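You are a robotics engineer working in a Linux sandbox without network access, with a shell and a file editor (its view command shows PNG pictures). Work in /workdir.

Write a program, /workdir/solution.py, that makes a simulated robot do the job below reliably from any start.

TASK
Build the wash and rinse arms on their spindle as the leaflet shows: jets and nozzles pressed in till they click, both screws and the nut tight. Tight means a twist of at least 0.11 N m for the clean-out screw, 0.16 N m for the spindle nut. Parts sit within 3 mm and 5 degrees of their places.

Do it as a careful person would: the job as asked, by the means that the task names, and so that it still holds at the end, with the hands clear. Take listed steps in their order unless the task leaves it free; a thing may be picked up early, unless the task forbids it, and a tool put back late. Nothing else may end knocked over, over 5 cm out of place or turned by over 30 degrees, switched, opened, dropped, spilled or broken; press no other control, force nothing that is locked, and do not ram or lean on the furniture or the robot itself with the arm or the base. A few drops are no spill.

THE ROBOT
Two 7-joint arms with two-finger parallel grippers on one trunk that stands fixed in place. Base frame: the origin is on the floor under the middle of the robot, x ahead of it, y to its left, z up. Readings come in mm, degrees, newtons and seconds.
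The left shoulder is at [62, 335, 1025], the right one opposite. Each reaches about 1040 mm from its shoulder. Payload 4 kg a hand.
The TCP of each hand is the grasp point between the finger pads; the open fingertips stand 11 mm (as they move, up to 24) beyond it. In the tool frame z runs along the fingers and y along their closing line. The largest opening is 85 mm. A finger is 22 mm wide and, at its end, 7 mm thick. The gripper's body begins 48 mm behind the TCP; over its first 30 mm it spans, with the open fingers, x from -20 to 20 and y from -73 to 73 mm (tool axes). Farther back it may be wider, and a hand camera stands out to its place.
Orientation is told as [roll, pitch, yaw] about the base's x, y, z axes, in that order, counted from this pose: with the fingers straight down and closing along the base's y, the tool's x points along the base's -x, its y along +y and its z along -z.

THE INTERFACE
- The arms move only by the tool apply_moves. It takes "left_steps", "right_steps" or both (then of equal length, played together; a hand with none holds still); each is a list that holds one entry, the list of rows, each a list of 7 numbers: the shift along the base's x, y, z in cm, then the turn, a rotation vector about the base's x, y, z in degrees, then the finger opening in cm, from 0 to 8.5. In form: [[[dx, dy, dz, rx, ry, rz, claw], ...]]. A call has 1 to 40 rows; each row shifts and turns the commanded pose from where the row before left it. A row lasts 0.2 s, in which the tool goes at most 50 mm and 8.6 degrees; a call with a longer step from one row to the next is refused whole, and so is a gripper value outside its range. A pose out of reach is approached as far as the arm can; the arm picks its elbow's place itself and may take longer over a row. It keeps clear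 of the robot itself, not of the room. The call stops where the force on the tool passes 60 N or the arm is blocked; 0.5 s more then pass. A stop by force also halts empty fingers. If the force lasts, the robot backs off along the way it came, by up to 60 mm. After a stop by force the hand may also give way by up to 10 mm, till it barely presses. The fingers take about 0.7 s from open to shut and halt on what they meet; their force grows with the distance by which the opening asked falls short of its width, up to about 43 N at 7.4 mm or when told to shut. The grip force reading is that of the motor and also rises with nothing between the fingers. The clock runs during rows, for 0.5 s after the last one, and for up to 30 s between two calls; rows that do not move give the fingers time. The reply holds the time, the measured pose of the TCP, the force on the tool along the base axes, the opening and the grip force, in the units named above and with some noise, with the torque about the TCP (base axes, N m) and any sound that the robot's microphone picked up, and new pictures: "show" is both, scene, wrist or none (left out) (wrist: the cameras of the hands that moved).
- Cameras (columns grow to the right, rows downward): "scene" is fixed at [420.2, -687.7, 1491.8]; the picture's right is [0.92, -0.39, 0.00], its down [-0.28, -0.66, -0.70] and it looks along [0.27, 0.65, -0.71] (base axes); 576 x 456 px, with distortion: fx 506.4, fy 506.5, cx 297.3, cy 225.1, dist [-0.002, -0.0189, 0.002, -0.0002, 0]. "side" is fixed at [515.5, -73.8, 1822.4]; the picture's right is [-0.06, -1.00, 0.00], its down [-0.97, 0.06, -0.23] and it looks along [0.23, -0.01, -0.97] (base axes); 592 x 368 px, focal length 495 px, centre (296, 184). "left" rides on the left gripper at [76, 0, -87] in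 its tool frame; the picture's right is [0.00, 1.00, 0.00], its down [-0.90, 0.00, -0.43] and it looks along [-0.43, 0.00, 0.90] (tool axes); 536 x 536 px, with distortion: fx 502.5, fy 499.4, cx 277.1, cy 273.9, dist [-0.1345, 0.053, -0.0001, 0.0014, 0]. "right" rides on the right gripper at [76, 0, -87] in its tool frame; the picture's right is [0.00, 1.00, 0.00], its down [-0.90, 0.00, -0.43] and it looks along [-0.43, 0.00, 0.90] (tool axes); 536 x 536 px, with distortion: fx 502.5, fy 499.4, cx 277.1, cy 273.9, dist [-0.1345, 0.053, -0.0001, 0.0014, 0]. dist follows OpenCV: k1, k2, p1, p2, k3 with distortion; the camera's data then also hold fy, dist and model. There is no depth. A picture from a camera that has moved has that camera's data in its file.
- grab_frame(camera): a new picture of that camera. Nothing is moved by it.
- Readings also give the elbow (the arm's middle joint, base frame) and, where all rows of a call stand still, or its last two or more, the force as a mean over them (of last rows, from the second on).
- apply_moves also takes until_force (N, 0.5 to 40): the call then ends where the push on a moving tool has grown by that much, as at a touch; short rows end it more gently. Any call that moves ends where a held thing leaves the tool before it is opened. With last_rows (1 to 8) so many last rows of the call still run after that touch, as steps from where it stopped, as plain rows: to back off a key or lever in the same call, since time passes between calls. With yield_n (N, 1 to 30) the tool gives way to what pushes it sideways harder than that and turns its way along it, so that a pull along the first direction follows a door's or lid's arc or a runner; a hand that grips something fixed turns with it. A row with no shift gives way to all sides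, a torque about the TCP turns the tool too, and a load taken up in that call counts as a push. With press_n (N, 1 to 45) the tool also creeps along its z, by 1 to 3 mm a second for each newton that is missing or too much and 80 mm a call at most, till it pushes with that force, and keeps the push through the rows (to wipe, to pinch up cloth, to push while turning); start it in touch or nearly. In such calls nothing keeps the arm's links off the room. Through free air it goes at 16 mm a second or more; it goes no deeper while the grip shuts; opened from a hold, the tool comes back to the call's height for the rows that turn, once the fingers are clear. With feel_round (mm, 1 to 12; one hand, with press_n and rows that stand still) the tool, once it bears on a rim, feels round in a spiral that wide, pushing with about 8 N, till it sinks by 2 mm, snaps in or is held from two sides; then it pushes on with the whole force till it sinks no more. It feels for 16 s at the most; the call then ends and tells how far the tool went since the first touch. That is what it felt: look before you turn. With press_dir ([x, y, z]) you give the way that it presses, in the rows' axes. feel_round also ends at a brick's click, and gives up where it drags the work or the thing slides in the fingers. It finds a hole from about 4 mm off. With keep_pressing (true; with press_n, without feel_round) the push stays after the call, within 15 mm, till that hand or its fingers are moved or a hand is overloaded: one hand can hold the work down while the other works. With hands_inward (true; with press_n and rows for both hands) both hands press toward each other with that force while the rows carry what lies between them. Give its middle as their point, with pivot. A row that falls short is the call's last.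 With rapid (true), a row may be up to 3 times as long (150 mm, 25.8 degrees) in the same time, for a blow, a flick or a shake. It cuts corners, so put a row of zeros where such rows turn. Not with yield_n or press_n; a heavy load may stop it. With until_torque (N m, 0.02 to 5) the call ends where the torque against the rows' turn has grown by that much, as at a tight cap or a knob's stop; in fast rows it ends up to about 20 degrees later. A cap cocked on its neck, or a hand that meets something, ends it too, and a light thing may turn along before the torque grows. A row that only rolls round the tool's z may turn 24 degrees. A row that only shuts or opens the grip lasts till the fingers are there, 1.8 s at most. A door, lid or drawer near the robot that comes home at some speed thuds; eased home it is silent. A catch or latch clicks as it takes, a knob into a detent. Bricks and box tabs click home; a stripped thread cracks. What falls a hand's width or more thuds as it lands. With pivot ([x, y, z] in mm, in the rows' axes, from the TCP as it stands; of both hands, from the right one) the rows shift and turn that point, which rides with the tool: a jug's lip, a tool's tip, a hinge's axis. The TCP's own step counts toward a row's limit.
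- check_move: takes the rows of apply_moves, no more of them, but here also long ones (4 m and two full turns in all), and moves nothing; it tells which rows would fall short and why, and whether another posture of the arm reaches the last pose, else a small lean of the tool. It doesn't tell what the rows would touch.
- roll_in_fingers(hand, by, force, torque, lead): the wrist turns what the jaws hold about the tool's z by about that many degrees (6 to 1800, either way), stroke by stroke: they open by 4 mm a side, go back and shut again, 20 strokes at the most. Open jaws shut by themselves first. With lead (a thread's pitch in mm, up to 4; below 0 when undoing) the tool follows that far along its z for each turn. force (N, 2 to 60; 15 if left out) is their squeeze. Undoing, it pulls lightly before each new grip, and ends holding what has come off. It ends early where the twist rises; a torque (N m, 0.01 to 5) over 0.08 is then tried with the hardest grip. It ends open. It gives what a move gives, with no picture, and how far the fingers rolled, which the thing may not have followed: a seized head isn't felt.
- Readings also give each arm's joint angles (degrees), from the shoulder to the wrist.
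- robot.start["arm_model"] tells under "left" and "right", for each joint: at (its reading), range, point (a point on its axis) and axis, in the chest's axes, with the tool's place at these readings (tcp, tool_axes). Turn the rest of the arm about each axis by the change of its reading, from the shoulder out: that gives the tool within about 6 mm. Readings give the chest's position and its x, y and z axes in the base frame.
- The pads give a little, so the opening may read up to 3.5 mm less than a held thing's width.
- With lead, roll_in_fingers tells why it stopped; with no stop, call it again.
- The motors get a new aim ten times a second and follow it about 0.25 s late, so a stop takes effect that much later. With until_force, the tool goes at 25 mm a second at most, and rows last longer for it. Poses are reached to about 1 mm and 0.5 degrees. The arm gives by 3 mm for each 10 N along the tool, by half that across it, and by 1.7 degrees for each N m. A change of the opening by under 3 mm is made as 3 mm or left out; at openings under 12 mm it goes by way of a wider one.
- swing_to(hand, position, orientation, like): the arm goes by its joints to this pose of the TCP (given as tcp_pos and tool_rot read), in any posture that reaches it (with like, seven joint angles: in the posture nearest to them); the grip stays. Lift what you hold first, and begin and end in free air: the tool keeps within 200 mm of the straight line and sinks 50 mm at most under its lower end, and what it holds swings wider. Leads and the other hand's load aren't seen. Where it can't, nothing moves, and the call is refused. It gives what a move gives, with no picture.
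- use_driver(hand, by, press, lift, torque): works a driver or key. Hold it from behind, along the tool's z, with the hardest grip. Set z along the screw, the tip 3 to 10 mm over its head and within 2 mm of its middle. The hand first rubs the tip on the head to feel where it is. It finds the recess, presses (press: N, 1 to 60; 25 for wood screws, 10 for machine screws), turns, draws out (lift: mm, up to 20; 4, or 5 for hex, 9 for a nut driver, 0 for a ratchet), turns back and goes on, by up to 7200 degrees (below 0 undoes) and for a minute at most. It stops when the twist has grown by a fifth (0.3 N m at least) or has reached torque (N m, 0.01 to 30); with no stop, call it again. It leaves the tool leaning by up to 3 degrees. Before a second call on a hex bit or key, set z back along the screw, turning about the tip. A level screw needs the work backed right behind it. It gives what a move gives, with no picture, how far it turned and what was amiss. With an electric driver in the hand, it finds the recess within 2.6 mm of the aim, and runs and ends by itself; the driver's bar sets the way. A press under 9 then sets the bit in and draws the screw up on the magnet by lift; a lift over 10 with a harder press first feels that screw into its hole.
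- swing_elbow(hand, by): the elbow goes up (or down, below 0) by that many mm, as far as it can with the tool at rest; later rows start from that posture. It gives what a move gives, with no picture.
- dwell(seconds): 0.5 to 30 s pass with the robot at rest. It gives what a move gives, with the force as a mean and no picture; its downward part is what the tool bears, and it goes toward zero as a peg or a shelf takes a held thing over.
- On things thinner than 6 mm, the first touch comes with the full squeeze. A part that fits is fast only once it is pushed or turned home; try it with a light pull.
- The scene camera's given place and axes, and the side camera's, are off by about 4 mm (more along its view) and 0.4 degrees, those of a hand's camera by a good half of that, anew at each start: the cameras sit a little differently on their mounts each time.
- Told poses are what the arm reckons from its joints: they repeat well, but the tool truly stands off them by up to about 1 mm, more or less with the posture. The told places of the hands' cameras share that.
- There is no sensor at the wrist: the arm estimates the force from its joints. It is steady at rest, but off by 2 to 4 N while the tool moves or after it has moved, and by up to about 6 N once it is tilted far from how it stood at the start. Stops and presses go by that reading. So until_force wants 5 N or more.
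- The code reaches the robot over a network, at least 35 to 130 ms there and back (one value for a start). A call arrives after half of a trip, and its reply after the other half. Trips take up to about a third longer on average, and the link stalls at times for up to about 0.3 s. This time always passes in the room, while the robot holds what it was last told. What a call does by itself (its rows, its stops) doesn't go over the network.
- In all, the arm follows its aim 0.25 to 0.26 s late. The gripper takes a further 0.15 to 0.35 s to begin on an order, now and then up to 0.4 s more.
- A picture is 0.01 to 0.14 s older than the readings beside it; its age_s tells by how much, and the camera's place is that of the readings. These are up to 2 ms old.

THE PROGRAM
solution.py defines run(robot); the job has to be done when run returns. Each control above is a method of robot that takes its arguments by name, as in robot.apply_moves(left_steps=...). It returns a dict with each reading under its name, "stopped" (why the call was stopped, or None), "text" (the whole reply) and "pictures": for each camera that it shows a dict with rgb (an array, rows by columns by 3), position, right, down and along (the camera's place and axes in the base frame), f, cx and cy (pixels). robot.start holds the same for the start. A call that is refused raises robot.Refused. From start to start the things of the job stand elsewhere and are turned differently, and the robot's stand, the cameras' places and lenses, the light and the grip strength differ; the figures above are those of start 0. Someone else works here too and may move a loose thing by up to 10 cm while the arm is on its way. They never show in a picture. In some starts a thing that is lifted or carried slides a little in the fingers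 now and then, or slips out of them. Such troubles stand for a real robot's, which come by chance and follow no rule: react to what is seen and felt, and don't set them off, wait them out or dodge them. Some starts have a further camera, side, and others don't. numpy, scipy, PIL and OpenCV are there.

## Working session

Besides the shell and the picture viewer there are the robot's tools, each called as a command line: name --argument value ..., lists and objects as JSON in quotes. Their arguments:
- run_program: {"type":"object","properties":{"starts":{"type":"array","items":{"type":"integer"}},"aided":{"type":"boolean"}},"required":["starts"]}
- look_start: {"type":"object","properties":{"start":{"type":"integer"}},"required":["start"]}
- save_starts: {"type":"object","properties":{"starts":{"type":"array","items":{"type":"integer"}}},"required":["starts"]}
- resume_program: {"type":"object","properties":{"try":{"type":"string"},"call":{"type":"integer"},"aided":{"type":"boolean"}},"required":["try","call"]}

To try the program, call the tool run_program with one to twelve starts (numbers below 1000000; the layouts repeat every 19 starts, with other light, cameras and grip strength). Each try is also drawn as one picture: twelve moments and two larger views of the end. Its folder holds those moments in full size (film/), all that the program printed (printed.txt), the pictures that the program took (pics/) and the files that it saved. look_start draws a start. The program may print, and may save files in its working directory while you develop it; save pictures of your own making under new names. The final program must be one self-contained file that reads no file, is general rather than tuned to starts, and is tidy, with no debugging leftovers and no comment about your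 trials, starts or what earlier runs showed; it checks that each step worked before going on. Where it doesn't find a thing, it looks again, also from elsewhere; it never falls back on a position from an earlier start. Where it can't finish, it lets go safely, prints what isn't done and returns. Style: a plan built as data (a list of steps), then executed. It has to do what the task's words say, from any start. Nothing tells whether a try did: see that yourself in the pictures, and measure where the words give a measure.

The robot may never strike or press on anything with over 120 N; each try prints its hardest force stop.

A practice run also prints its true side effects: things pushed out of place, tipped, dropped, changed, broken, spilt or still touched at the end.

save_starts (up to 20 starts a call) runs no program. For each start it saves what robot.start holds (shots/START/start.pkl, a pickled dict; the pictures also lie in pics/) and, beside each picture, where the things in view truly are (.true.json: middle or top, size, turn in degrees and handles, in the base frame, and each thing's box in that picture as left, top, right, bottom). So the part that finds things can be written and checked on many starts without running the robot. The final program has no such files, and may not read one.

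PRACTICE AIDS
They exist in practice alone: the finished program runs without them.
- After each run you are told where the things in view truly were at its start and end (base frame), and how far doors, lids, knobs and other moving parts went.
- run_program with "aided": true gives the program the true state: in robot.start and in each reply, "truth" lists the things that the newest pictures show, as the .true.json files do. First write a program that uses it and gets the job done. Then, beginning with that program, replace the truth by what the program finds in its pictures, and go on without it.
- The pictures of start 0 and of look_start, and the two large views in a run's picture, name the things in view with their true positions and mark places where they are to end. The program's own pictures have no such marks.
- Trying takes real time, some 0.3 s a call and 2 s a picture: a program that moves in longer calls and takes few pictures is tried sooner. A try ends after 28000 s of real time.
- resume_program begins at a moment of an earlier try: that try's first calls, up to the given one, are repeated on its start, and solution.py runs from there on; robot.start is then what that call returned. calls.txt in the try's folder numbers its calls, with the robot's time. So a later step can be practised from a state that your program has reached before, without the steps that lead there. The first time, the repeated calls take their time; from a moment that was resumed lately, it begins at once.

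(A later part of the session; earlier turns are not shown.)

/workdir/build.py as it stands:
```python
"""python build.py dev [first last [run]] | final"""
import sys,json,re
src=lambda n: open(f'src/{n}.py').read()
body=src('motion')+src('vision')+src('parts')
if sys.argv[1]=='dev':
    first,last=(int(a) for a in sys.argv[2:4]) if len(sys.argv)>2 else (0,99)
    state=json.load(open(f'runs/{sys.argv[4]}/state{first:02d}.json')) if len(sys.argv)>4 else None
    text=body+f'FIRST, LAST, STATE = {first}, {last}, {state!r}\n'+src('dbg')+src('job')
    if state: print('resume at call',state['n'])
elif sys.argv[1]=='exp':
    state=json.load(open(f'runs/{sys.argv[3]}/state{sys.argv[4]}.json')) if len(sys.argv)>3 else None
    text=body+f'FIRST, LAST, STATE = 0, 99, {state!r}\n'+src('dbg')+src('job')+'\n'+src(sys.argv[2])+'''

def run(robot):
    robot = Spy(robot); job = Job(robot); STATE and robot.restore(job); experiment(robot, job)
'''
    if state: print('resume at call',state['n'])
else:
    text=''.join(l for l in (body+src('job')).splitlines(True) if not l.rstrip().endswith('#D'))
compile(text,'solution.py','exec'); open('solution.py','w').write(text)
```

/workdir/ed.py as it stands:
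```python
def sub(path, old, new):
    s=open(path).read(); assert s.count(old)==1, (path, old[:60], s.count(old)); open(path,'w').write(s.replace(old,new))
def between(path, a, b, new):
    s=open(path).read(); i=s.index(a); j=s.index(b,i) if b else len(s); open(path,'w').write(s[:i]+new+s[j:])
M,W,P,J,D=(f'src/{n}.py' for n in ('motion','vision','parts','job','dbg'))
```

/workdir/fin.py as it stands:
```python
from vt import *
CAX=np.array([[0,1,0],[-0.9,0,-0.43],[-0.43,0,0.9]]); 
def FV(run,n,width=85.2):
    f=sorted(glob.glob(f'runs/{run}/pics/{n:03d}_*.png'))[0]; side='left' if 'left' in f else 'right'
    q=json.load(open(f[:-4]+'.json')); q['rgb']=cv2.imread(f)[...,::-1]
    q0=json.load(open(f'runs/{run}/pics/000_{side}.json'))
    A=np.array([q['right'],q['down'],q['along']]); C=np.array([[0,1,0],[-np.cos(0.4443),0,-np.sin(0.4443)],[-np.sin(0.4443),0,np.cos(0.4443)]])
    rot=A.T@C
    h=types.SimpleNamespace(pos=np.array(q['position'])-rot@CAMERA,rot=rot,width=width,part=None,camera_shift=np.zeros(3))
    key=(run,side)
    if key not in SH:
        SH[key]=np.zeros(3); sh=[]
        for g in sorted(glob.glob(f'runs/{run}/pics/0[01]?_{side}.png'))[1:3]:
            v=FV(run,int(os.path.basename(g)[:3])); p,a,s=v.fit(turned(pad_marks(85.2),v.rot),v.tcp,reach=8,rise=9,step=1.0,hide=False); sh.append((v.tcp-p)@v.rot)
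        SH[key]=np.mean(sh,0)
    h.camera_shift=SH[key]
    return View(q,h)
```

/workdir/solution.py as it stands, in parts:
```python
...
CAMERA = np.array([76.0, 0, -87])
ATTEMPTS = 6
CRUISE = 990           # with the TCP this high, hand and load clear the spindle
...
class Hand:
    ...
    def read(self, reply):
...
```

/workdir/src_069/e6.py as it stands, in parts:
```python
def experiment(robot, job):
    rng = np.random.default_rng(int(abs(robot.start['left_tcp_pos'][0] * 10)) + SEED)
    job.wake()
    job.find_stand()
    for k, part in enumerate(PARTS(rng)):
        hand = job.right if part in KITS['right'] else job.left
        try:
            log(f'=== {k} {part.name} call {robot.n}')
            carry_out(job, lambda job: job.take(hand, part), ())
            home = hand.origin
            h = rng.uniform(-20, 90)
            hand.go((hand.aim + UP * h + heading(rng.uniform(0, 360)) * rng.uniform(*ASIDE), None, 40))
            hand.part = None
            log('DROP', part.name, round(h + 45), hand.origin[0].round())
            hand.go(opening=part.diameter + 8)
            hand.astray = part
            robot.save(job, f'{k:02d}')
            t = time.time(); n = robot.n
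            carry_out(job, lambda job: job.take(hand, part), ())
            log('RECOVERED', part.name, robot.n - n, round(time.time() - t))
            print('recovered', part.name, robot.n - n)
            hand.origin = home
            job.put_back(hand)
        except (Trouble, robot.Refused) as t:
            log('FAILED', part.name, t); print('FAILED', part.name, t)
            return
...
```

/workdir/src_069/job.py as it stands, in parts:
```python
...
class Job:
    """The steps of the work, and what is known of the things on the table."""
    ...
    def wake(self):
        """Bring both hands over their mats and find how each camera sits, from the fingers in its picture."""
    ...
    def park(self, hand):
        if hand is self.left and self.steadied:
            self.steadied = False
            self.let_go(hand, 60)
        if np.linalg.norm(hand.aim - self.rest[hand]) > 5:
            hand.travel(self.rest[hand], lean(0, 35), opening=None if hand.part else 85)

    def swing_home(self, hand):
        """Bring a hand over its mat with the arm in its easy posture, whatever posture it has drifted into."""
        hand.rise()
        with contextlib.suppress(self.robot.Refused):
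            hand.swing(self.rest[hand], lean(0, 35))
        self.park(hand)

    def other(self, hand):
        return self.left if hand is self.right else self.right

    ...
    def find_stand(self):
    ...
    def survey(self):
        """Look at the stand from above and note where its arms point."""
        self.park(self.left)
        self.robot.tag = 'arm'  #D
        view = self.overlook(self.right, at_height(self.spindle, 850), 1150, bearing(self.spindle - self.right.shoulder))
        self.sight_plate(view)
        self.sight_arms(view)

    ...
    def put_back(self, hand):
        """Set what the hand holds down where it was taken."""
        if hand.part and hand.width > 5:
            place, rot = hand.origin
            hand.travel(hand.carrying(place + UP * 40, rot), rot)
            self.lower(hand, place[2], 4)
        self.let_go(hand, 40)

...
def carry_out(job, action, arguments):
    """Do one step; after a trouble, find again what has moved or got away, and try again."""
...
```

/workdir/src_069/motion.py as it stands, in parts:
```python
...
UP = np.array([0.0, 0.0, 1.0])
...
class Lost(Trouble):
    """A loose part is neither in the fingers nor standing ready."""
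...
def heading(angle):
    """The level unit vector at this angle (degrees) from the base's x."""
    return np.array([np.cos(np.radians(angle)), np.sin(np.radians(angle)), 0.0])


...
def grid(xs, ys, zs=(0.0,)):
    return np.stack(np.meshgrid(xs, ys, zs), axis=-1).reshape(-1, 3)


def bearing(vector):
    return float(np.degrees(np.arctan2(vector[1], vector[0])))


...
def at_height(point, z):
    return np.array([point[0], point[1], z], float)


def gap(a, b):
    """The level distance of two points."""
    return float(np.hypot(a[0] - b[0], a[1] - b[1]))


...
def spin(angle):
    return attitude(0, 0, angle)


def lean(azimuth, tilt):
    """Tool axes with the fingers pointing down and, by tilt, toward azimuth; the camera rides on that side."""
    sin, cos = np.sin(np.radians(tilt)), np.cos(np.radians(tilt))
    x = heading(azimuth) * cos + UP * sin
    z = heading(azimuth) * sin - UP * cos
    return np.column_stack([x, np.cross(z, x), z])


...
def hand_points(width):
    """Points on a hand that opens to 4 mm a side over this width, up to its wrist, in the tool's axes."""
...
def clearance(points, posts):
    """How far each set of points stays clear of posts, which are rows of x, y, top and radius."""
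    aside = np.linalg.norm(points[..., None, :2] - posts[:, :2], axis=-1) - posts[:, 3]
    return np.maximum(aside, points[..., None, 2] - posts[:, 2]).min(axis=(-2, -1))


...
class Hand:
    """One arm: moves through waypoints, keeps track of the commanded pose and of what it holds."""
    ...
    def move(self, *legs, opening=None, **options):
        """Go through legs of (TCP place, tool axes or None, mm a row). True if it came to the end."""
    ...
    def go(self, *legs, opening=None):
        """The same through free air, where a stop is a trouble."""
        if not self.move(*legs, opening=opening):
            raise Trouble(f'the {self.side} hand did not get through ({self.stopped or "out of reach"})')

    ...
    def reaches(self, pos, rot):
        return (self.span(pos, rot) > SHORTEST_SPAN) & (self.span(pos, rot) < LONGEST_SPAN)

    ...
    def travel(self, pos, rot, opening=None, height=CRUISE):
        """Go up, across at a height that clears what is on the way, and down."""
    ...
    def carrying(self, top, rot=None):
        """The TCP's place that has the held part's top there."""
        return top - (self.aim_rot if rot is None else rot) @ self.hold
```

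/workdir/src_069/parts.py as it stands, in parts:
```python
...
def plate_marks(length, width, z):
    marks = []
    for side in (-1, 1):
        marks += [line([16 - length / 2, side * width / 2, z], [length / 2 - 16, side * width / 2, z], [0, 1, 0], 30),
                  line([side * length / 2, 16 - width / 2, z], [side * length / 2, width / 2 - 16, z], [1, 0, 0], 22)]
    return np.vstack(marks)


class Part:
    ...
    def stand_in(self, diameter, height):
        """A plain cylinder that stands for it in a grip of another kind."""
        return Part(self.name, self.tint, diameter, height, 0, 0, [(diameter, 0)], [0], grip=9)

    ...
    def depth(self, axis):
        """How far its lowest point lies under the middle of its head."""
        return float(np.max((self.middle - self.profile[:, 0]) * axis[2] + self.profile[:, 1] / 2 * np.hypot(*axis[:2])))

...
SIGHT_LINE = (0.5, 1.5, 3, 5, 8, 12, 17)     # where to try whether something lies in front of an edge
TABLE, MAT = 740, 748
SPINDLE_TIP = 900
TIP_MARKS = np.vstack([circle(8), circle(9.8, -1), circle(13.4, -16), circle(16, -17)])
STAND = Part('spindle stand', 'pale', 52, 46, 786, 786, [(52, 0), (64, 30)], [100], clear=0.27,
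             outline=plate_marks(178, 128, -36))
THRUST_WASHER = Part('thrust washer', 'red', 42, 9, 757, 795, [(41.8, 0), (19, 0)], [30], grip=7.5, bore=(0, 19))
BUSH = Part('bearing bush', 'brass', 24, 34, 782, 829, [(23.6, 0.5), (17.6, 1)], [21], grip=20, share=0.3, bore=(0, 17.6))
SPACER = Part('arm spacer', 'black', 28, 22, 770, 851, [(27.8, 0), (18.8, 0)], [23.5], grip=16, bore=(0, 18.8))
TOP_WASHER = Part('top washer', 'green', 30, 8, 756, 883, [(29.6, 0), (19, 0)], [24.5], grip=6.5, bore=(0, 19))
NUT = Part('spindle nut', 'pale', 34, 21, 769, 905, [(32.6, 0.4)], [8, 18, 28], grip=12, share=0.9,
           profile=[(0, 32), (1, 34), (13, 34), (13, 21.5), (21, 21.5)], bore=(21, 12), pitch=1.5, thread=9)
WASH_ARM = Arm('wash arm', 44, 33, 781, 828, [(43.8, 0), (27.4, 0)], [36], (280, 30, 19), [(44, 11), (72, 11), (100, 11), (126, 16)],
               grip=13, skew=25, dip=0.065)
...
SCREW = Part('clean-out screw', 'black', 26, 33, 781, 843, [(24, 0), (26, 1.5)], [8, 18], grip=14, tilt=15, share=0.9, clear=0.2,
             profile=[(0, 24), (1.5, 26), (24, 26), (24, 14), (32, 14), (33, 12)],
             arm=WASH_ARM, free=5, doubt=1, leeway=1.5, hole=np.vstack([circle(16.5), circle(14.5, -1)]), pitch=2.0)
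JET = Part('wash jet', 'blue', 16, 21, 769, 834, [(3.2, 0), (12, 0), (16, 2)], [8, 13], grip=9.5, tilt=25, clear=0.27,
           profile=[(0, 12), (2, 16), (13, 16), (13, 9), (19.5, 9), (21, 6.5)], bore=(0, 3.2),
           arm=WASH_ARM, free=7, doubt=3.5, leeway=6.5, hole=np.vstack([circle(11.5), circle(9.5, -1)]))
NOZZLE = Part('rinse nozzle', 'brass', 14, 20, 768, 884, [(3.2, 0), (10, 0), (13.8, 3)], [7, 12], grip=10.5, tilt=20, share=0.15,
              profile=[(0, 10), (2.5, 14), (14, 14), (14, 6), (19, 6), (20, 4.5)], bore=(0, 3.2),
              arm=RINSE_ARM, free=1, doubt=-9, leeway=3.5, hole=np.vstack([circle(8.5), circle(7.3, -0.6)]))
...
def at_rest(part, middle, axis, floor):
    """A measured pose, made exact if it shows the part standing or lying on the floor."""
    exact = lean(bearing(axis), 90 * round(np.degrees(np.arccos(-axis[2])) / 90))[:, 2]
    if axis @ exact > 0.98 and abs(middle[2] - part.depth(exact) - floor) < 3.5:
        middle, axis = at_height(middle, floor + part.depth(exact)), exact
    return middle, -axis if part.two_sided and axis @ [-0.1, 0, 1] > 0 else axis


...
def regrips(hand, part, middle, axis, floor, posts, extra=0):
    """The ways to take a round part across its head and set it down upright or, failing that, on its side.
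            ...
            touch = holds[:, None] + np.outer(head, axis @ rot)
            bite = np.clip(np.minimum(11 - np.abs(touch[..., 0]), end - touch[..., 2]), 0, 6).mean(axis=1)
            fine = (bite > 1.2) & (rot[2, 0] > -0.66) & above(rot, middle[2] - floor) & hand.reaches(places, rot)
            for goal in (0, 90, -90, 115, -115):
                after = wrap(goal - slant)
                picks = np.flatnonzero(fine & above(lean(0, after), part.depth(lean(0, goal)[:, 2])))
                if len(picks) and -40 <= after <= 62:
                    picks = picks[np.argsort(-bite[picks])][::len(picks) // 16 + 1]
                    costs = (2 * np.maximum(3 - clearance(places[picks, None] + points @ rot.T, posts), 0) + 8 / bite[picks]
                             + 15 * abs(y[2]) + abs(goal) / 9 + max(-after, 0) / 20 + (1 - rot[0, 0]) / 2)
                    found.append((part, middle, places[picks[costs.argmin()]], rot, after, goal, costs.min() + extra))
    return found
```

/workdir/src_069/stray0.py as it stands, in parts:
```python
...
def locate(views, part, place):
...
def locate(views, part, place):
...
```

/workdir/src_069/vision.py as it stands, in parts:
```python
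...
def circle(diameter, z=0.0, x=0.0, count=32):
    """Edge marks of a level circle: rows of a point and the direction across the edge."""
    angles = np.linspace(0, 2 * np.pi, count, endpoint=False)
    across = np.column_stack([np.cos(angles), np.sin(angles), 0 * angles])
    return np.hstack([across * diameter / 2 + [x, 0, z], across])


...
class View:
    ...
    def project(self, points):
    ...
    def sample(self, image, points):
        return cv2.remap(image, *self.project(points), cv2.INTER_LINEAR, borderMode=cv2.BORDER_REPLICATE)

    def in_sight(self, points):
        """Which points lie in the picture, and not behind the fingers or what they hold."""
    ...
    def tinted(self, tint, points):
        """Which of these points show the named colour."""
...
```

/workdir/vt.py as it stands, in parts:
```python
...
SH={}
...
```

View /workdir/v/m.png

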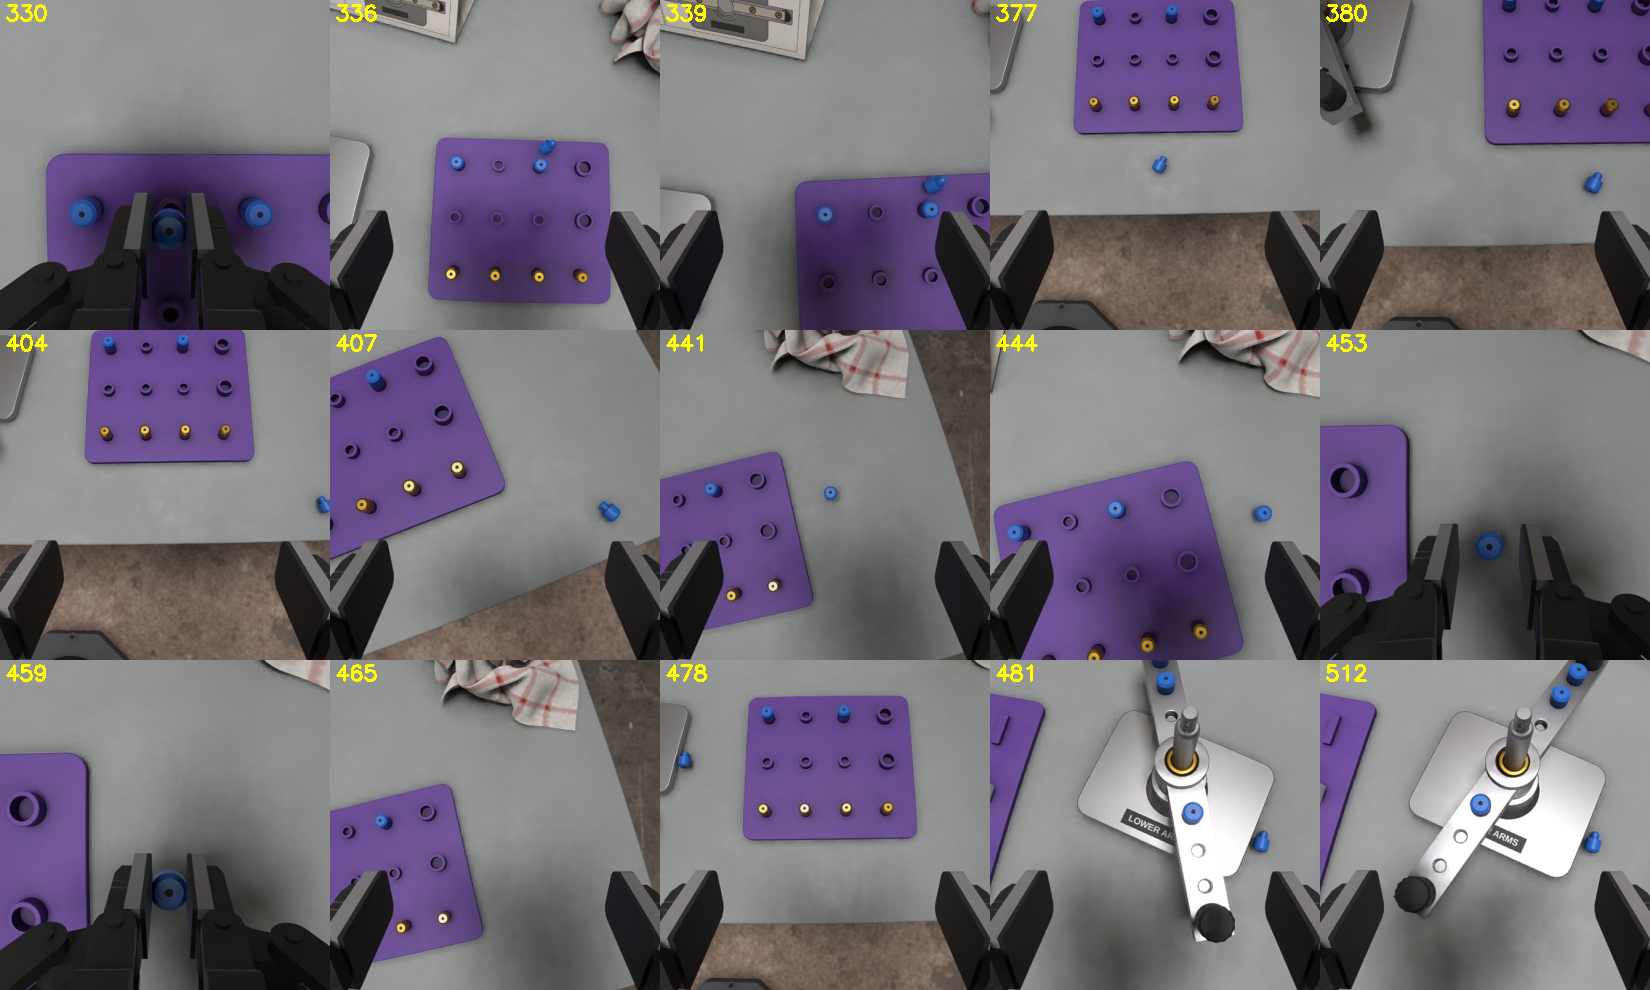

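```bash
cd /workdir && grep -n "def right_round_part" -A 36 src/job.py | cut -c1-170; grep -n "def surroundings" -A 20 src/job.py | cut -c1-170; cat > pl.py <<'EOF'
from fin import *
run='069_start414'
views=[FV(run,n) for n in (512,515,518)]
middle,axis,shows=locate(views,JET,np.array([735.,-152,754]))
middle,axis=at_rest(JET,middle,axis,TABLE); print(middle,axis,shows,SH[run,'right'])
hand=Hand.__new__(Hand); hand.shoulder=np.array([62,-335,1025.])
sp=np.array([765.,-54,900]); plate=-99
built=[[*sp[:2],908,30]]+[[*(sp+heading(-20)*r)[:2],843,22] for r in range(-126,127,21)]
around=at_height(middle,750)+grid(*[np.arange(-32,33,4)]*2)
pl=around[(np.abs((around-sp)@spin(plate))[:,:2]<[89,64]).all(axis=1)]
P=np.array([[*p,3] for p in pl])
for posts in (np.array(built),np.vstack([built,P])):
    part=JET
    ways=regrips(hand,part,middle,axis,TABLE,posts)
    ways+=regrips(hand,part.stand_in(part.height,4),middle+axis*(part.height/2-part.middle),np.cross(UP,axis),TABLE,posts,extra=4)
    ways.sort(key=lambda w:w[-1]); print(len(ways)); tried=[]
    for shape,m,pos,rot,after,goal,cost in ways:
        mark=pos-rot[:,2]*100
        if all(gap(mark,o)>12 for o in tried):
            tried.append(mark)
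            pts=pos+hand_points(shape.diameter)@rot.T
            print(' ',shape.diameter,'az',round(bearing(rot[:,2])),'tilt',round(np.degrees(np.arccos(-rot[2,2]))),'y_z',round(rot[2,1],2),'goal',goal,'cost',round(cost,1),'plate clr',round(float(clearance(pts,P)),1),'built',round(float(clearance(pts,np.array(built))),1))
            if len(tried)>=8: break
EOF
python pl.py
```

```text
304:    def right_round_part(self, hand, part):
305-        """True if a round part stands upright. If not, set it on the bare table, upright if one turn of the hand can do that."""
306-        for place, _, views in self.hunt(hand, part):
307-            middle, axis, shows = locate(views, part, place)
308-            log('locate', part.name, place.round(), middle.round(1), axis.round(2), round(shows, 2))  #D
309-            self.robot.show(part.name, near=middle)  #D
310-            if shows > 0.14:
311-                break
312-        around = at_height(middle, MAT) + grid(*[np.arange(-32, 33, 4)] * 2)
313-        mat = around[views[1].tinted('purple', around)]
314-        on_mat = np.linalg.norm(mat - middle, axis=1).min(initial=99) < 20 and gap(mat.mean(axis=0), middle) < 13
315-        floor = MAT if on_mat or middle[2] - part.depth(axis) > MAT - 2 else TABLE
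316-        middle, axis = at_rest(part, middle, axis, floor)
317-        hand.origin = middle, hand.rot
318-        self.make_way(middle)
319-        if axis[2] < -0.988:
320-            hand.ready = middle - axis * part.middle
321-            return True
322-        posts, spots = self.surroundings(hand, middle)
323-        posts = np.array(posts + [[*point, 3] for point in mat if floor == TABLE])
324-        ways = regrips(hand, part, middle, axis, floor, posts)
325-        if abs(axis[2]) < 0.1:      # a lying part can be taken end to end as well, like a disc on its edge
326-            centre = middle + axis * (part.height / 2 - part.middle)
327-            ways += regrips(hand, part.stand_in(part.height, 4), centre, np.cross(UP, axis), floor, posts, extra=4)
328-        ways.sort(key=lambda way: way[-1])
329-        log('ways', len(ways), np.array(spots)[:, :2].tolist(), [(round(w[-1], 1), w[0].diameter, round(bearing(w[3][:, 2])), round(np.degrees(np.arccos(-w[3][2, 2]))
330-        shape, *_, tilt, goal, _ = self.seize(hand, ways[:60])
331-        turns = (0, 30, -30, 60, -60, 90, -90) + (120, -120, 150, -150, 180) * (goal == 0)
332-        self.set_down(hand, spots, shape.depth(lean(0, goal)[:, 2]), [lean(turn + 180 * (goal < 0), tilt) for turn in turns], posts)
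333-        self.let_go(hand, 30)
334-        return False
335-
336-    def right_arm(self, hand, arm):
337-        """Take an arm by its hub. True if it is upright; if not, set it on the bare table, rolled so far that it tips toward its foot."""
338-        for place, angle, views in self.hunt(hand, arm):
339-            _, middle, (roll, pitch, yaw), shows = locate_arm(views, arm, place, angle)
340-            log('locate', arm.name, place.round(), middle.round(1), np.round([roll, pitch, yaw]), round(shows, 2))  #D
253:    def surroundings(self, hand, stray):
254-        """Look over the hand's mat. Gives what stands there as posts, and bare spots on the table."""
255-        self.park(hand)
256-        self.robot.tag = 'around'  #D
257-        view = hand.look()
258-        posts = hand.seats + self.built()
259-        for part in KITS[hand.side]:
260-            posts += [[*place, part.diameter / 2] for place, _, _ in view.search(part, part.top, on_mat=True) if gap(place, stray) > 14]
261-        places = grid(np.arange(570, 800, 10), self.rest[hand][1] + np.arange(-200, 201, 10), [TABLE])
262-        discs = places[:, None] + np.vstack([circle(size, count=16)[:, :3] for size in (20, 50, 80)])
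263-        bare = (view.in_sight(discs) & view.tinted('pale', discs)).mean(axis=1)
264-        spots = []
265-        for index in np.argsort(np.linalg.norm(places - self.rest[hand], axis=1) / 2000 - bare):
266-            if not spots or bare[index] > 0.9 and all(gap(places[index], spot) > 60 for spot in spots):
267-                spots.append(places[index])
268-        return posts, spots
269-
270-    def seize(self, hand, ways):
271-        """Lift a part in the first of these ways that is in reach and has not failed before, and give that way.
272-
273-        A way begins with the shape between the fingers, a point of it, the TCP's place and the tool's axes.
[ 730.4 -151.6  748. ] [ 9.99554931e-01 -2.98318688e-02 -6.12323400e-17] 0.40949053 [-3.43115506  0.7546328   1.29918046]
556
  16 az -2 tilt 30 y_z 0.0 goal 0 cost 3.3 plate clr -1.8 built 30.3
  16 az -2 tilt 40 y_z -0.0 goal 0 cost 3.6 plate clr -2.1 built 33.0
  16 az -2 tilt 60 y_z 0.0 goal 0 cost 4.0 plate clr -1.5 built 38.9
  16 az 13 tilt 30 y_z 0.15 goal 0 cost 8.4 plate clr -2.4 built 37.7
  16 az -17 tilt 30 y_z -0.15 goal 0 cost 8.4 plate clr -1.9 built 19.9
  16 az -2 tilt 5 y_z -0.0 goal 90 cost 11.4 plate clr -1.9 built 12.4
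  16 az -2 tilt 15 y_z -0.0 goal 90 cost 11.6 plate clr -1.9 built 17.6
  16 az 178 tilt 5 y_z -0.0 goal 90 cost 11.7 plate clr -2.2 built 9.0
556
  16 az -2 tilt 30 y_z 0.0 goal 0 cost 13.0 plate clr -1.8 built 30.3
  16 az -2 tilt 60 y_z 0.0 goal 0 cost 13.0 plate clr -1.5 built 38.9
  16 az -2 tilt 40 y_z -0.0 goal 0 cost 13.7 plate clr -2.1 built 33.0
  21 az 88 tilt 40 y_z -0.0 goal 90 cost 16.3 plate clr 2.9 built 49.5
  21 az -92 tilt 5 y_z 0.0 goal -90 cost 16.5 plate clr 4.8 built 20.9
  21 az 88 tilt 50 y_z -0.0 goal 90 cost 16.6 plate clr 3.0 built 55.9
  21 az 88 tilt 60 y_z -0.0 goal 90 cost 16.7 plate clr 2.8 built 57.1
  21 az 88 tilt 5 y_z 0.0 goal -90 cost 16.7 plate clr 2.8 built 42.2
```

```bash
cd /workdir && cat > sp.py <<'EOF'
from fin import *
ims=[]
for run in ('069_start412','069_start413','069_start417','069_start419'):
  for side,rest in (('left',np.array([590.0,245,1050])),('right',np.array([600.0,-345,1030]))):
    g=sorted(glob.glob(f'runs/{run}/pics/0[01]?_{side}.png'))[2]
    view=FV(run,int(os.path.basename(g)[:3]))
    places = grid(np.arange(570, 800, 10), rest[1] + np.arange(-200, 201, 10), [TABLE])
    discs = places[:, None] + np.vstack([circle(size, count=16)[:, :3] for size in (20, 50, 80)])
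    bare = (view.in_sight(discs) & view.tinted('pale', discs)).mean(axis=1)
    im=view.rgb.astype(np.uint8).copy()
    spots=[]
    for index in np.argsort(np.linalg.norm(places - rest, axis=1) / 2000 - bare):
        if not spots or bare[index] > 0.9 and all(gap(places[index], spot) > 60 for spot in spots): spots.append(places[index])
    print(run,side,[s[:2].astype(int).tolist() for s in spots])
    for k,s in enumerate(spots):
        u,r=view.project(s); cv2.putText(im,str(k),(int(u)-8,int(r)+8),0,0.9,(255,0,0),2)
    ims.append(cv2.resize(im,(360,360),interpolation=cv2.INTER_AREA)[...,::-1])
cv2.imwrite('v/m.png',np.vstack([np.hstack(ims[0::2]),np.hstack(ims[1::2])]))
EOF
python sp.py
```

```text
069_start412 left [[660, 445], [750, 65], [670, 65], [770, 445]]
069_start412 right [[580, -345], [570, -405], [570, -285], [670, -495], [670, -185], [740, -495], [740, -185], [790, -145], [790, -535]]
069_start413 left [[570, 245], [580, 305], [660, 85], [720, 65], [780, 55], [590, 365], [780, 445]]
069_start413 right [[580, -345], [590, -285], [570, -405], [670, -185], [670, -505], [750, -195], [740, -505], [790, -145]]
069_start417 left [[580, 245], [590, 305], [570, 155], [630, 355], [670, 95], [670, 425], [730, 65], [790, 55]]
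069_start417 right [[580, -345], [570, -285], [570, -405], [680, -495], [670, -185], [750, -495], [740, -185], [790, -145], [790, -545]]
069_start419 left [[660, 415], [720, 425], [780, 435], [570, 155], [780, 45]]
069_start419 right [[580, -345], [570, -405], [570, -285], [670, -505], [670, -185], [740, -505], [770, -175]]
```

View /workdir/v/m.png

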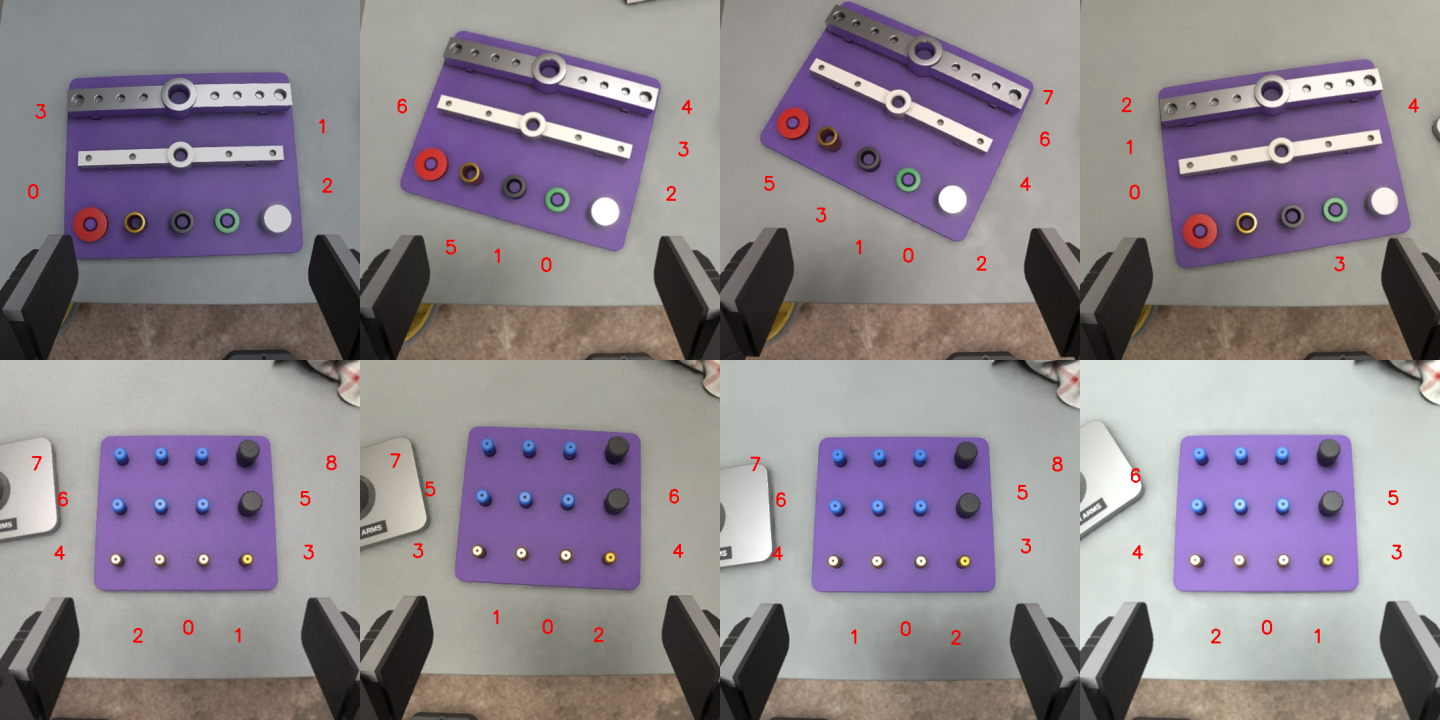

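```bash
cd /workdir && python - <<'EOF'
from ed import *
sub(M,'ATTEMPTS = 6','ATTEMPTS = 10')
sub(P,'TABLE, MAT = 740, 748\n','TABLE, MAT, PLATE = 740, 748, 750\nPLATE_SIZE = np.array([178, 128])\n')
sub(P,'outline=plate_marks(178, 128, -36))','outline=plate_marks(*PLATE_SIZE, PLATE - 786))')
s=open('src/parts.py').read()+open(J).read()
print('cost in', 'parts' if '2 * np.maximum(3 - clearance(' in open('src/parts.py').read() else 'job')
F=P if '2 * np.maximum(3 - clearance(' in open(P).read() else J
sub(F,'''                    costs = (2 * np.maximum(3 - clearance(places[picks, None] + points @ rot.T, posts), 0) + 8 / bite[picks]
''','''                    clear = clearance(places[picks, None] + points @ rot.T, posts)
                    costs = (np.interp(clear, [-50, -2, 0, 3], [116, 20, 6, 0]) + 8 / bite[picks]
''')
sub(J,'''        around = at_height(middle, MAT) + grid(*[np.arange(-32, 33, 4)] * 2)
        mat = around[views[1].tinted('purple', around)]
        on_mat = np.linalg.norm(mat - middle, axis=1).min(initial=99) < 20 and gap(mat.mean(axis=0), middle) < 13
        floor = MAT if on_mat or middle[2] - part.depth(axis) > MAT - 2 else TABLE
''','''        raised = self.raised_ground(views[1], middle)
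        near = raised[np.linalg.norm(raised - middle, axis=1) < 20]
        on_top = len(near) and gap(raised.mean(axis=0), middle) < 13
        floor = near[:, 2].max(initial=MAT) if on_top or middle[2] - part.depth(axis) > MAT - 2 else TABLE
''')
sub(J,'''        posts = np.array(posts + [[*point, 3] for point in mat if floor == TABLE])
''','''        spots.sort(key=lambda spot: spot[0] < 640)      # those by the table's edge last
        posts = np.array(posts + [[*point, 3] for point in raised if floor == TABLE])
''')
sub(J,'''    def surroundings(self, hand, stray):
''','''    def raised_ground(self, view, place):
        """Points round a place that lie on a mat or on the stand's plate."""
        around = at_height(place, MAT) + grid(*[np.arange(-32, 33, 4)] * 2)
        on_plate = (np.abs((around - self.spindle) @ spin(self.plate))[:, :2] < PLATE_SIZE / 2).all(axis=1)
        return np.vstack([around[view.tinted('purple', around)], around[on_plate] + UP * (PLATE - MAT)])

    def surroundings(self, hand, stray):
''')
sub(J,'''        discs = places[:, None] + np.vstack(''','''        places = places[[gap(place, self.spindle) > 160 for place in places]]
        discs = places[:, None] + np.vstack(''')
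EOF
python build.py final; awk 'length>140 {print FNR": "$0}' solution.py; for k in 10 11 12 13 14; do echo "--- e$k"; head -c 1500 src/e$k.py | grep -n "def \|PLAN\|SCREW\|JET" | cut -c1-150; done
```

```text
cost in parts
483:             cover = sum((view.sample(mask, places[:, None] + fill) - 0.6).sum(axis=1) for view, mask, (_, fill) in zip(views, masks, shapes))
--- e10
1:def prepare(job):
7:def experiment(robot, job):
--- e11
1:def experiment(robot, job):
--- e12
1:def drop(robot, job, part, k):
6:    def play(rows, **o):
--- e13
1:def experiment(robot, job):
2:    hand, part, arm, half, radius = job.right, SCREW, WASH_ARM, 0, 126
4:    def tell(label, hole):
--- e14
1:def experiment(robot, job):
5:    def off(part, half, radius):
12:    for name, action, *arguments in PLAN[8:12]:
```

```bash
cd /workdir && cat src/e12.py; cat rec.sh
```

```text
def drop(robot, job, part, k):
    hand = job.left
    job.take(hand, part)
    azimuth = bearing(job.spindle - hand.shoulder); rot = lean(azimuth, part.tilt)
    real = hand.play
    def play(rows, **o):
        st = hand.steps(rows[:k + 3])
        for r in st['left_steps'][0][k:]: r[6] = part.diameter / 10 + 0.5
        hand.part = None; hand.opening = part.diameter + 5
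        hand.read(robot.apply_moves(**st)); hand.aim, hand.aim_rot = hand.pos, hand.rot
        raise Trouble('dropped')
    hand.play = play
    try: hand.travel(hand.carrying(at_height(job.spindle, SPINDLE_TIP + 12 + part.height), rot), rot)
    except Trouble: pass
    hand.play = real
    hand.rise(); hand.swing(job.rest[hand], lean(0, 35)); hand.go(opening=85)
    robot.tag = 'rest' + part.name[:2]; hand.look()
    log('DROPPED', part.name, k); robot.show(part.name)
    ts = [t for t in robot.truth if t['name'] == part.name]
    place = np.array(ts[0]['centre']) if ts else at_height(hand.origin[0], 760)
    robot.tag = 'hunt' + part.name[:2]
    job.overlook(hand, at_height(hand.origin[0], MAT), 1130, bearing(hand.origin[0] - hand.shoulder))
    robot.show(part.name)
    ts = [t for t in robot.truth if t['name'] == part.name]
    place = np.array(ts[0]['centre']) if ts else place
    if place[2] < 700: return
    azimuth = bearing(place - hand.shoulder)
    robot.tag = 'ex' + part.name[:2]
    for offset in ([17, 105, 0], [-100, 0, 0], [17, -105, 0]):
        job.overlook(hand, place + spin(azimuth) @ offset, 1060, azimuth)
    hand.rise(); hand.swing(job.rest[hand], lean(0, 35))

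def experiment(robot, job):
    rng = np.random.default_rng(int(abs(robot.start['left_tcp_pos'][0] * 10 + robot.start['right_tcp_pos'][1] * 77)))
    job.wake(); job.find_stand(); job.park(job.right)
    robot.save(job, '00')
    for part in (NUT, WASH_ARM if rng.random() < 0.7 else RINSE_ARM):
        try: drop(robot, job, part, int(rng.choice([1, 2, 3, 3, 4, 4, 5, 7])))
        except Trouble as t: log('TROUBLE', t)
    job.left.part = None
    robot.save(job, '01')
for r in "$@"; do echo "##### $r"; grep -E "^(DROPPED|TROUBLE|locate|set down|hold|STOPPED|REFUSED|    TRUE (wash arm|rinse arm|spindle nut))" runs/$r/log.txt | cut -c1-130 | awk '/^locate/ && $NF<0.12 {f++; prev="x"; next} !/TRUE/ || prev ~ /locate|set down/ {print} {prev=$0} END {print f, "false finds"}' | head -${N:-45}; done
```

```bash
cd /workdir && python - <<'EOF'
from ed import *
sub(W,'''            cover = sum((view.sample(mask, places[:, None] + fill) - 0.6).sum(axis=1) for view, mask, (_, fill) in zip(views, masks, shapes))
''','''            cover = sum((view.sample(mask, places[:, None] + fill) - 0.6).sum(axis=1)
                        for view, mask, (_, fill) in zip(views, masks, shapes))
''')
EOF
cat > src/e18.py <<'EOF'
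def experiment(robot, job):
    resumed = robot.start['clock'] > 1
    job.wake(); job.find_stand()
    if resumed:
        job.angles = {WASH_ARM: 160.0}; job.survey()
        hand = job.right
        hand.astray, hand.origin = JET, (np.array([735.0, -152, 760]), hand.rot)
        hand.others = [np.array([790.0, -265, 769]), np.array([790.0, -365, 769])]
        try: carry_out(job, Job.plug, (JET, 0, 72))
        except (Trouble, Failure, robot.Refused) as t: print('stopped', t); return
        print('done'); return
    rng = np.random.default_rng(int(abs(robot.start['left_tcp_pos'][0] * 10 + robot.start['right_tcp_pos'][1] * 77)))
    for hand, part in ((job.right, JET), (job.right, SCREW), (job.right, NOZZLE), (job.left, NUT), (job.left, [BUSH, TOP_WASHER, SPACER, THRUST_WASHER][rng.integers(4)])):
        log('===', part.name)
        try:
            job.park(job.other(hand))
            carry_out(job, Job.take, (hand, part)); origin = hand.origin
            way = bearing(hand.shoulder - job.spindle) + rng.uniform(-35, 35)
            local = np.abs(heading(way - job.plate)[:2]) + 1e-6
            spot = at_height(job.spindle, PLATE + part.height + 14) + heading(way) * ((PLATE_SIZE / 2 / local).min() + rng.uniform(-12, 22))
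            rot = lean(way + 180, part.tilt + rng.choice([30, 30, -30]) * (1 if part.tilt > 30 else 1) if part.tilt > 30 else part.tilt + 40)
            if not hand.reaches(hand.carrying(spot, rot), rot): rot = lean(way + 180, 62)
            hand.travel(hand.carrying(spot + UP * 50, rot), rot)
            hand.move((hand.carrying(spot, rot), rot, 10), until_force=6)
            hand.part = None; hand.go(opening=hand.width + 8); hand.go((hand.aim + UP * 50, None, 20))
            log('DROPPED', part.name, spot.round()); hand.origin = spot, rot
            Lost(hand, part, 'dropped')
            carry_out(job, Job.take, (hand, part))
            log('RECOVERED', part.name); print('ok', part.name)
            hand.origin = origin; job.put_back(hand); job.swing_home(hand)
        except (Trouble, Failure, robot.Refused) as t:
            print('FAILED', part.name, t); log('STOPPED', t); hand.astray = None; hand.part = None; job.swing_home(hand)
EOF
python build.py exp e18
```

```text
(no output)
```

resume_program --try "069_start414" --call 478 --aided true

```text
start 414: the program ran to its end; ended at 1188 s after 142 calls; force stops 0; side effects: none; picture: runs/070_start414/film.png
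truly, at the start (base frame, mm): spindle stand middle [765.0, -54.0, 820.0], turned -99.0 degrees; thrust washer middle [621.0, 369.0, 752.0], turned -88.0 degrees; bearing bush middle [623.0, 311.0, 765.0], turned -88.0 degrees; wash arm middle [779.0, 263.0, 764.0], turned -88.0 degrees; arm spacer middle [625.0, 257.0, 759.0], turned -88.0 degrees; rinse arm middle [705.0, 260.0, 760.0], turned -88.0 degrees; top washer middle [626.0, 203.0, 752.0], turned -88.0 degrees; clean-out screw middle [790.0, -420.0, 765.0], turned -90.0 degrees; clean-out screw middle [725.0, -420.0, 765.0], turned -90.0 degrees; wash jet middle [790.0, -265.0, 759.0], turned -90.0 degrees; wash jet middle [790.0, -315.0, 759.0], turned -90.0 degrees; wash jet middle [790.0, -365.0, 759.0], turned -90.0 degrees; wash jet middle [725.0, -265.0, 759.0], turned -90.0 degrees; wash jet middle [725.0, -315.0, 759.0], turned -90.0 degrees; wash jet middle [725.0, -365.0, 759.0], turned -90.0 degrees; rinse nozzle middle [660.0, -265.0, 758.0], turned -90.0 degrees
truly, at the end (base frame, mm): spindle stand middle [765.0, -54.0, 820.0], turned -99.0 degrees; thrust washer middle [765.0, -54.0, 790.0], turned -86.0 degrees; bearing bush middle [765.0, -54.0, 812.0], turned -74.0 degrees; wash arm middle [765.0, -54.0, 811.0], turned 25.0 degrees; arm spacer middle [625.0, 257.0, 759.0], turned -88.0 degrees; rinse arm middle [705.0, 260.0, 760.0], turned -88.0 degrees; top washer middle [627.0, 203.0, 752.0], turned -88.0 degrees; clean-out screw middle [879.0, -1.0, 827.0], turned 112.0 degrees; clean-out screw middle [651.0, -107.0, 827.0], turned -67.0 degrees; wash jet middle [790.0, -265.0, 759.0], turned -90.0 degrees; wash jet middle [700.0, -84.0, 824.0], turned -125.0 degrees; wash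 jet middle [790.0, -365.0, 759.0], turned -90.0 degrees; wash jet middle [725.0, -72.0, 824.0], turned -69.0 degrees; wash jet middle [830.0, -24.0, 824.0], turned 113.0 degrees; wash jet middle [856.0, -12.0, 824.0], turned 114.0 degrees; rinse nozzle middle [660.0, -265.0, 758.0], turned -90.0 degrees
done
```

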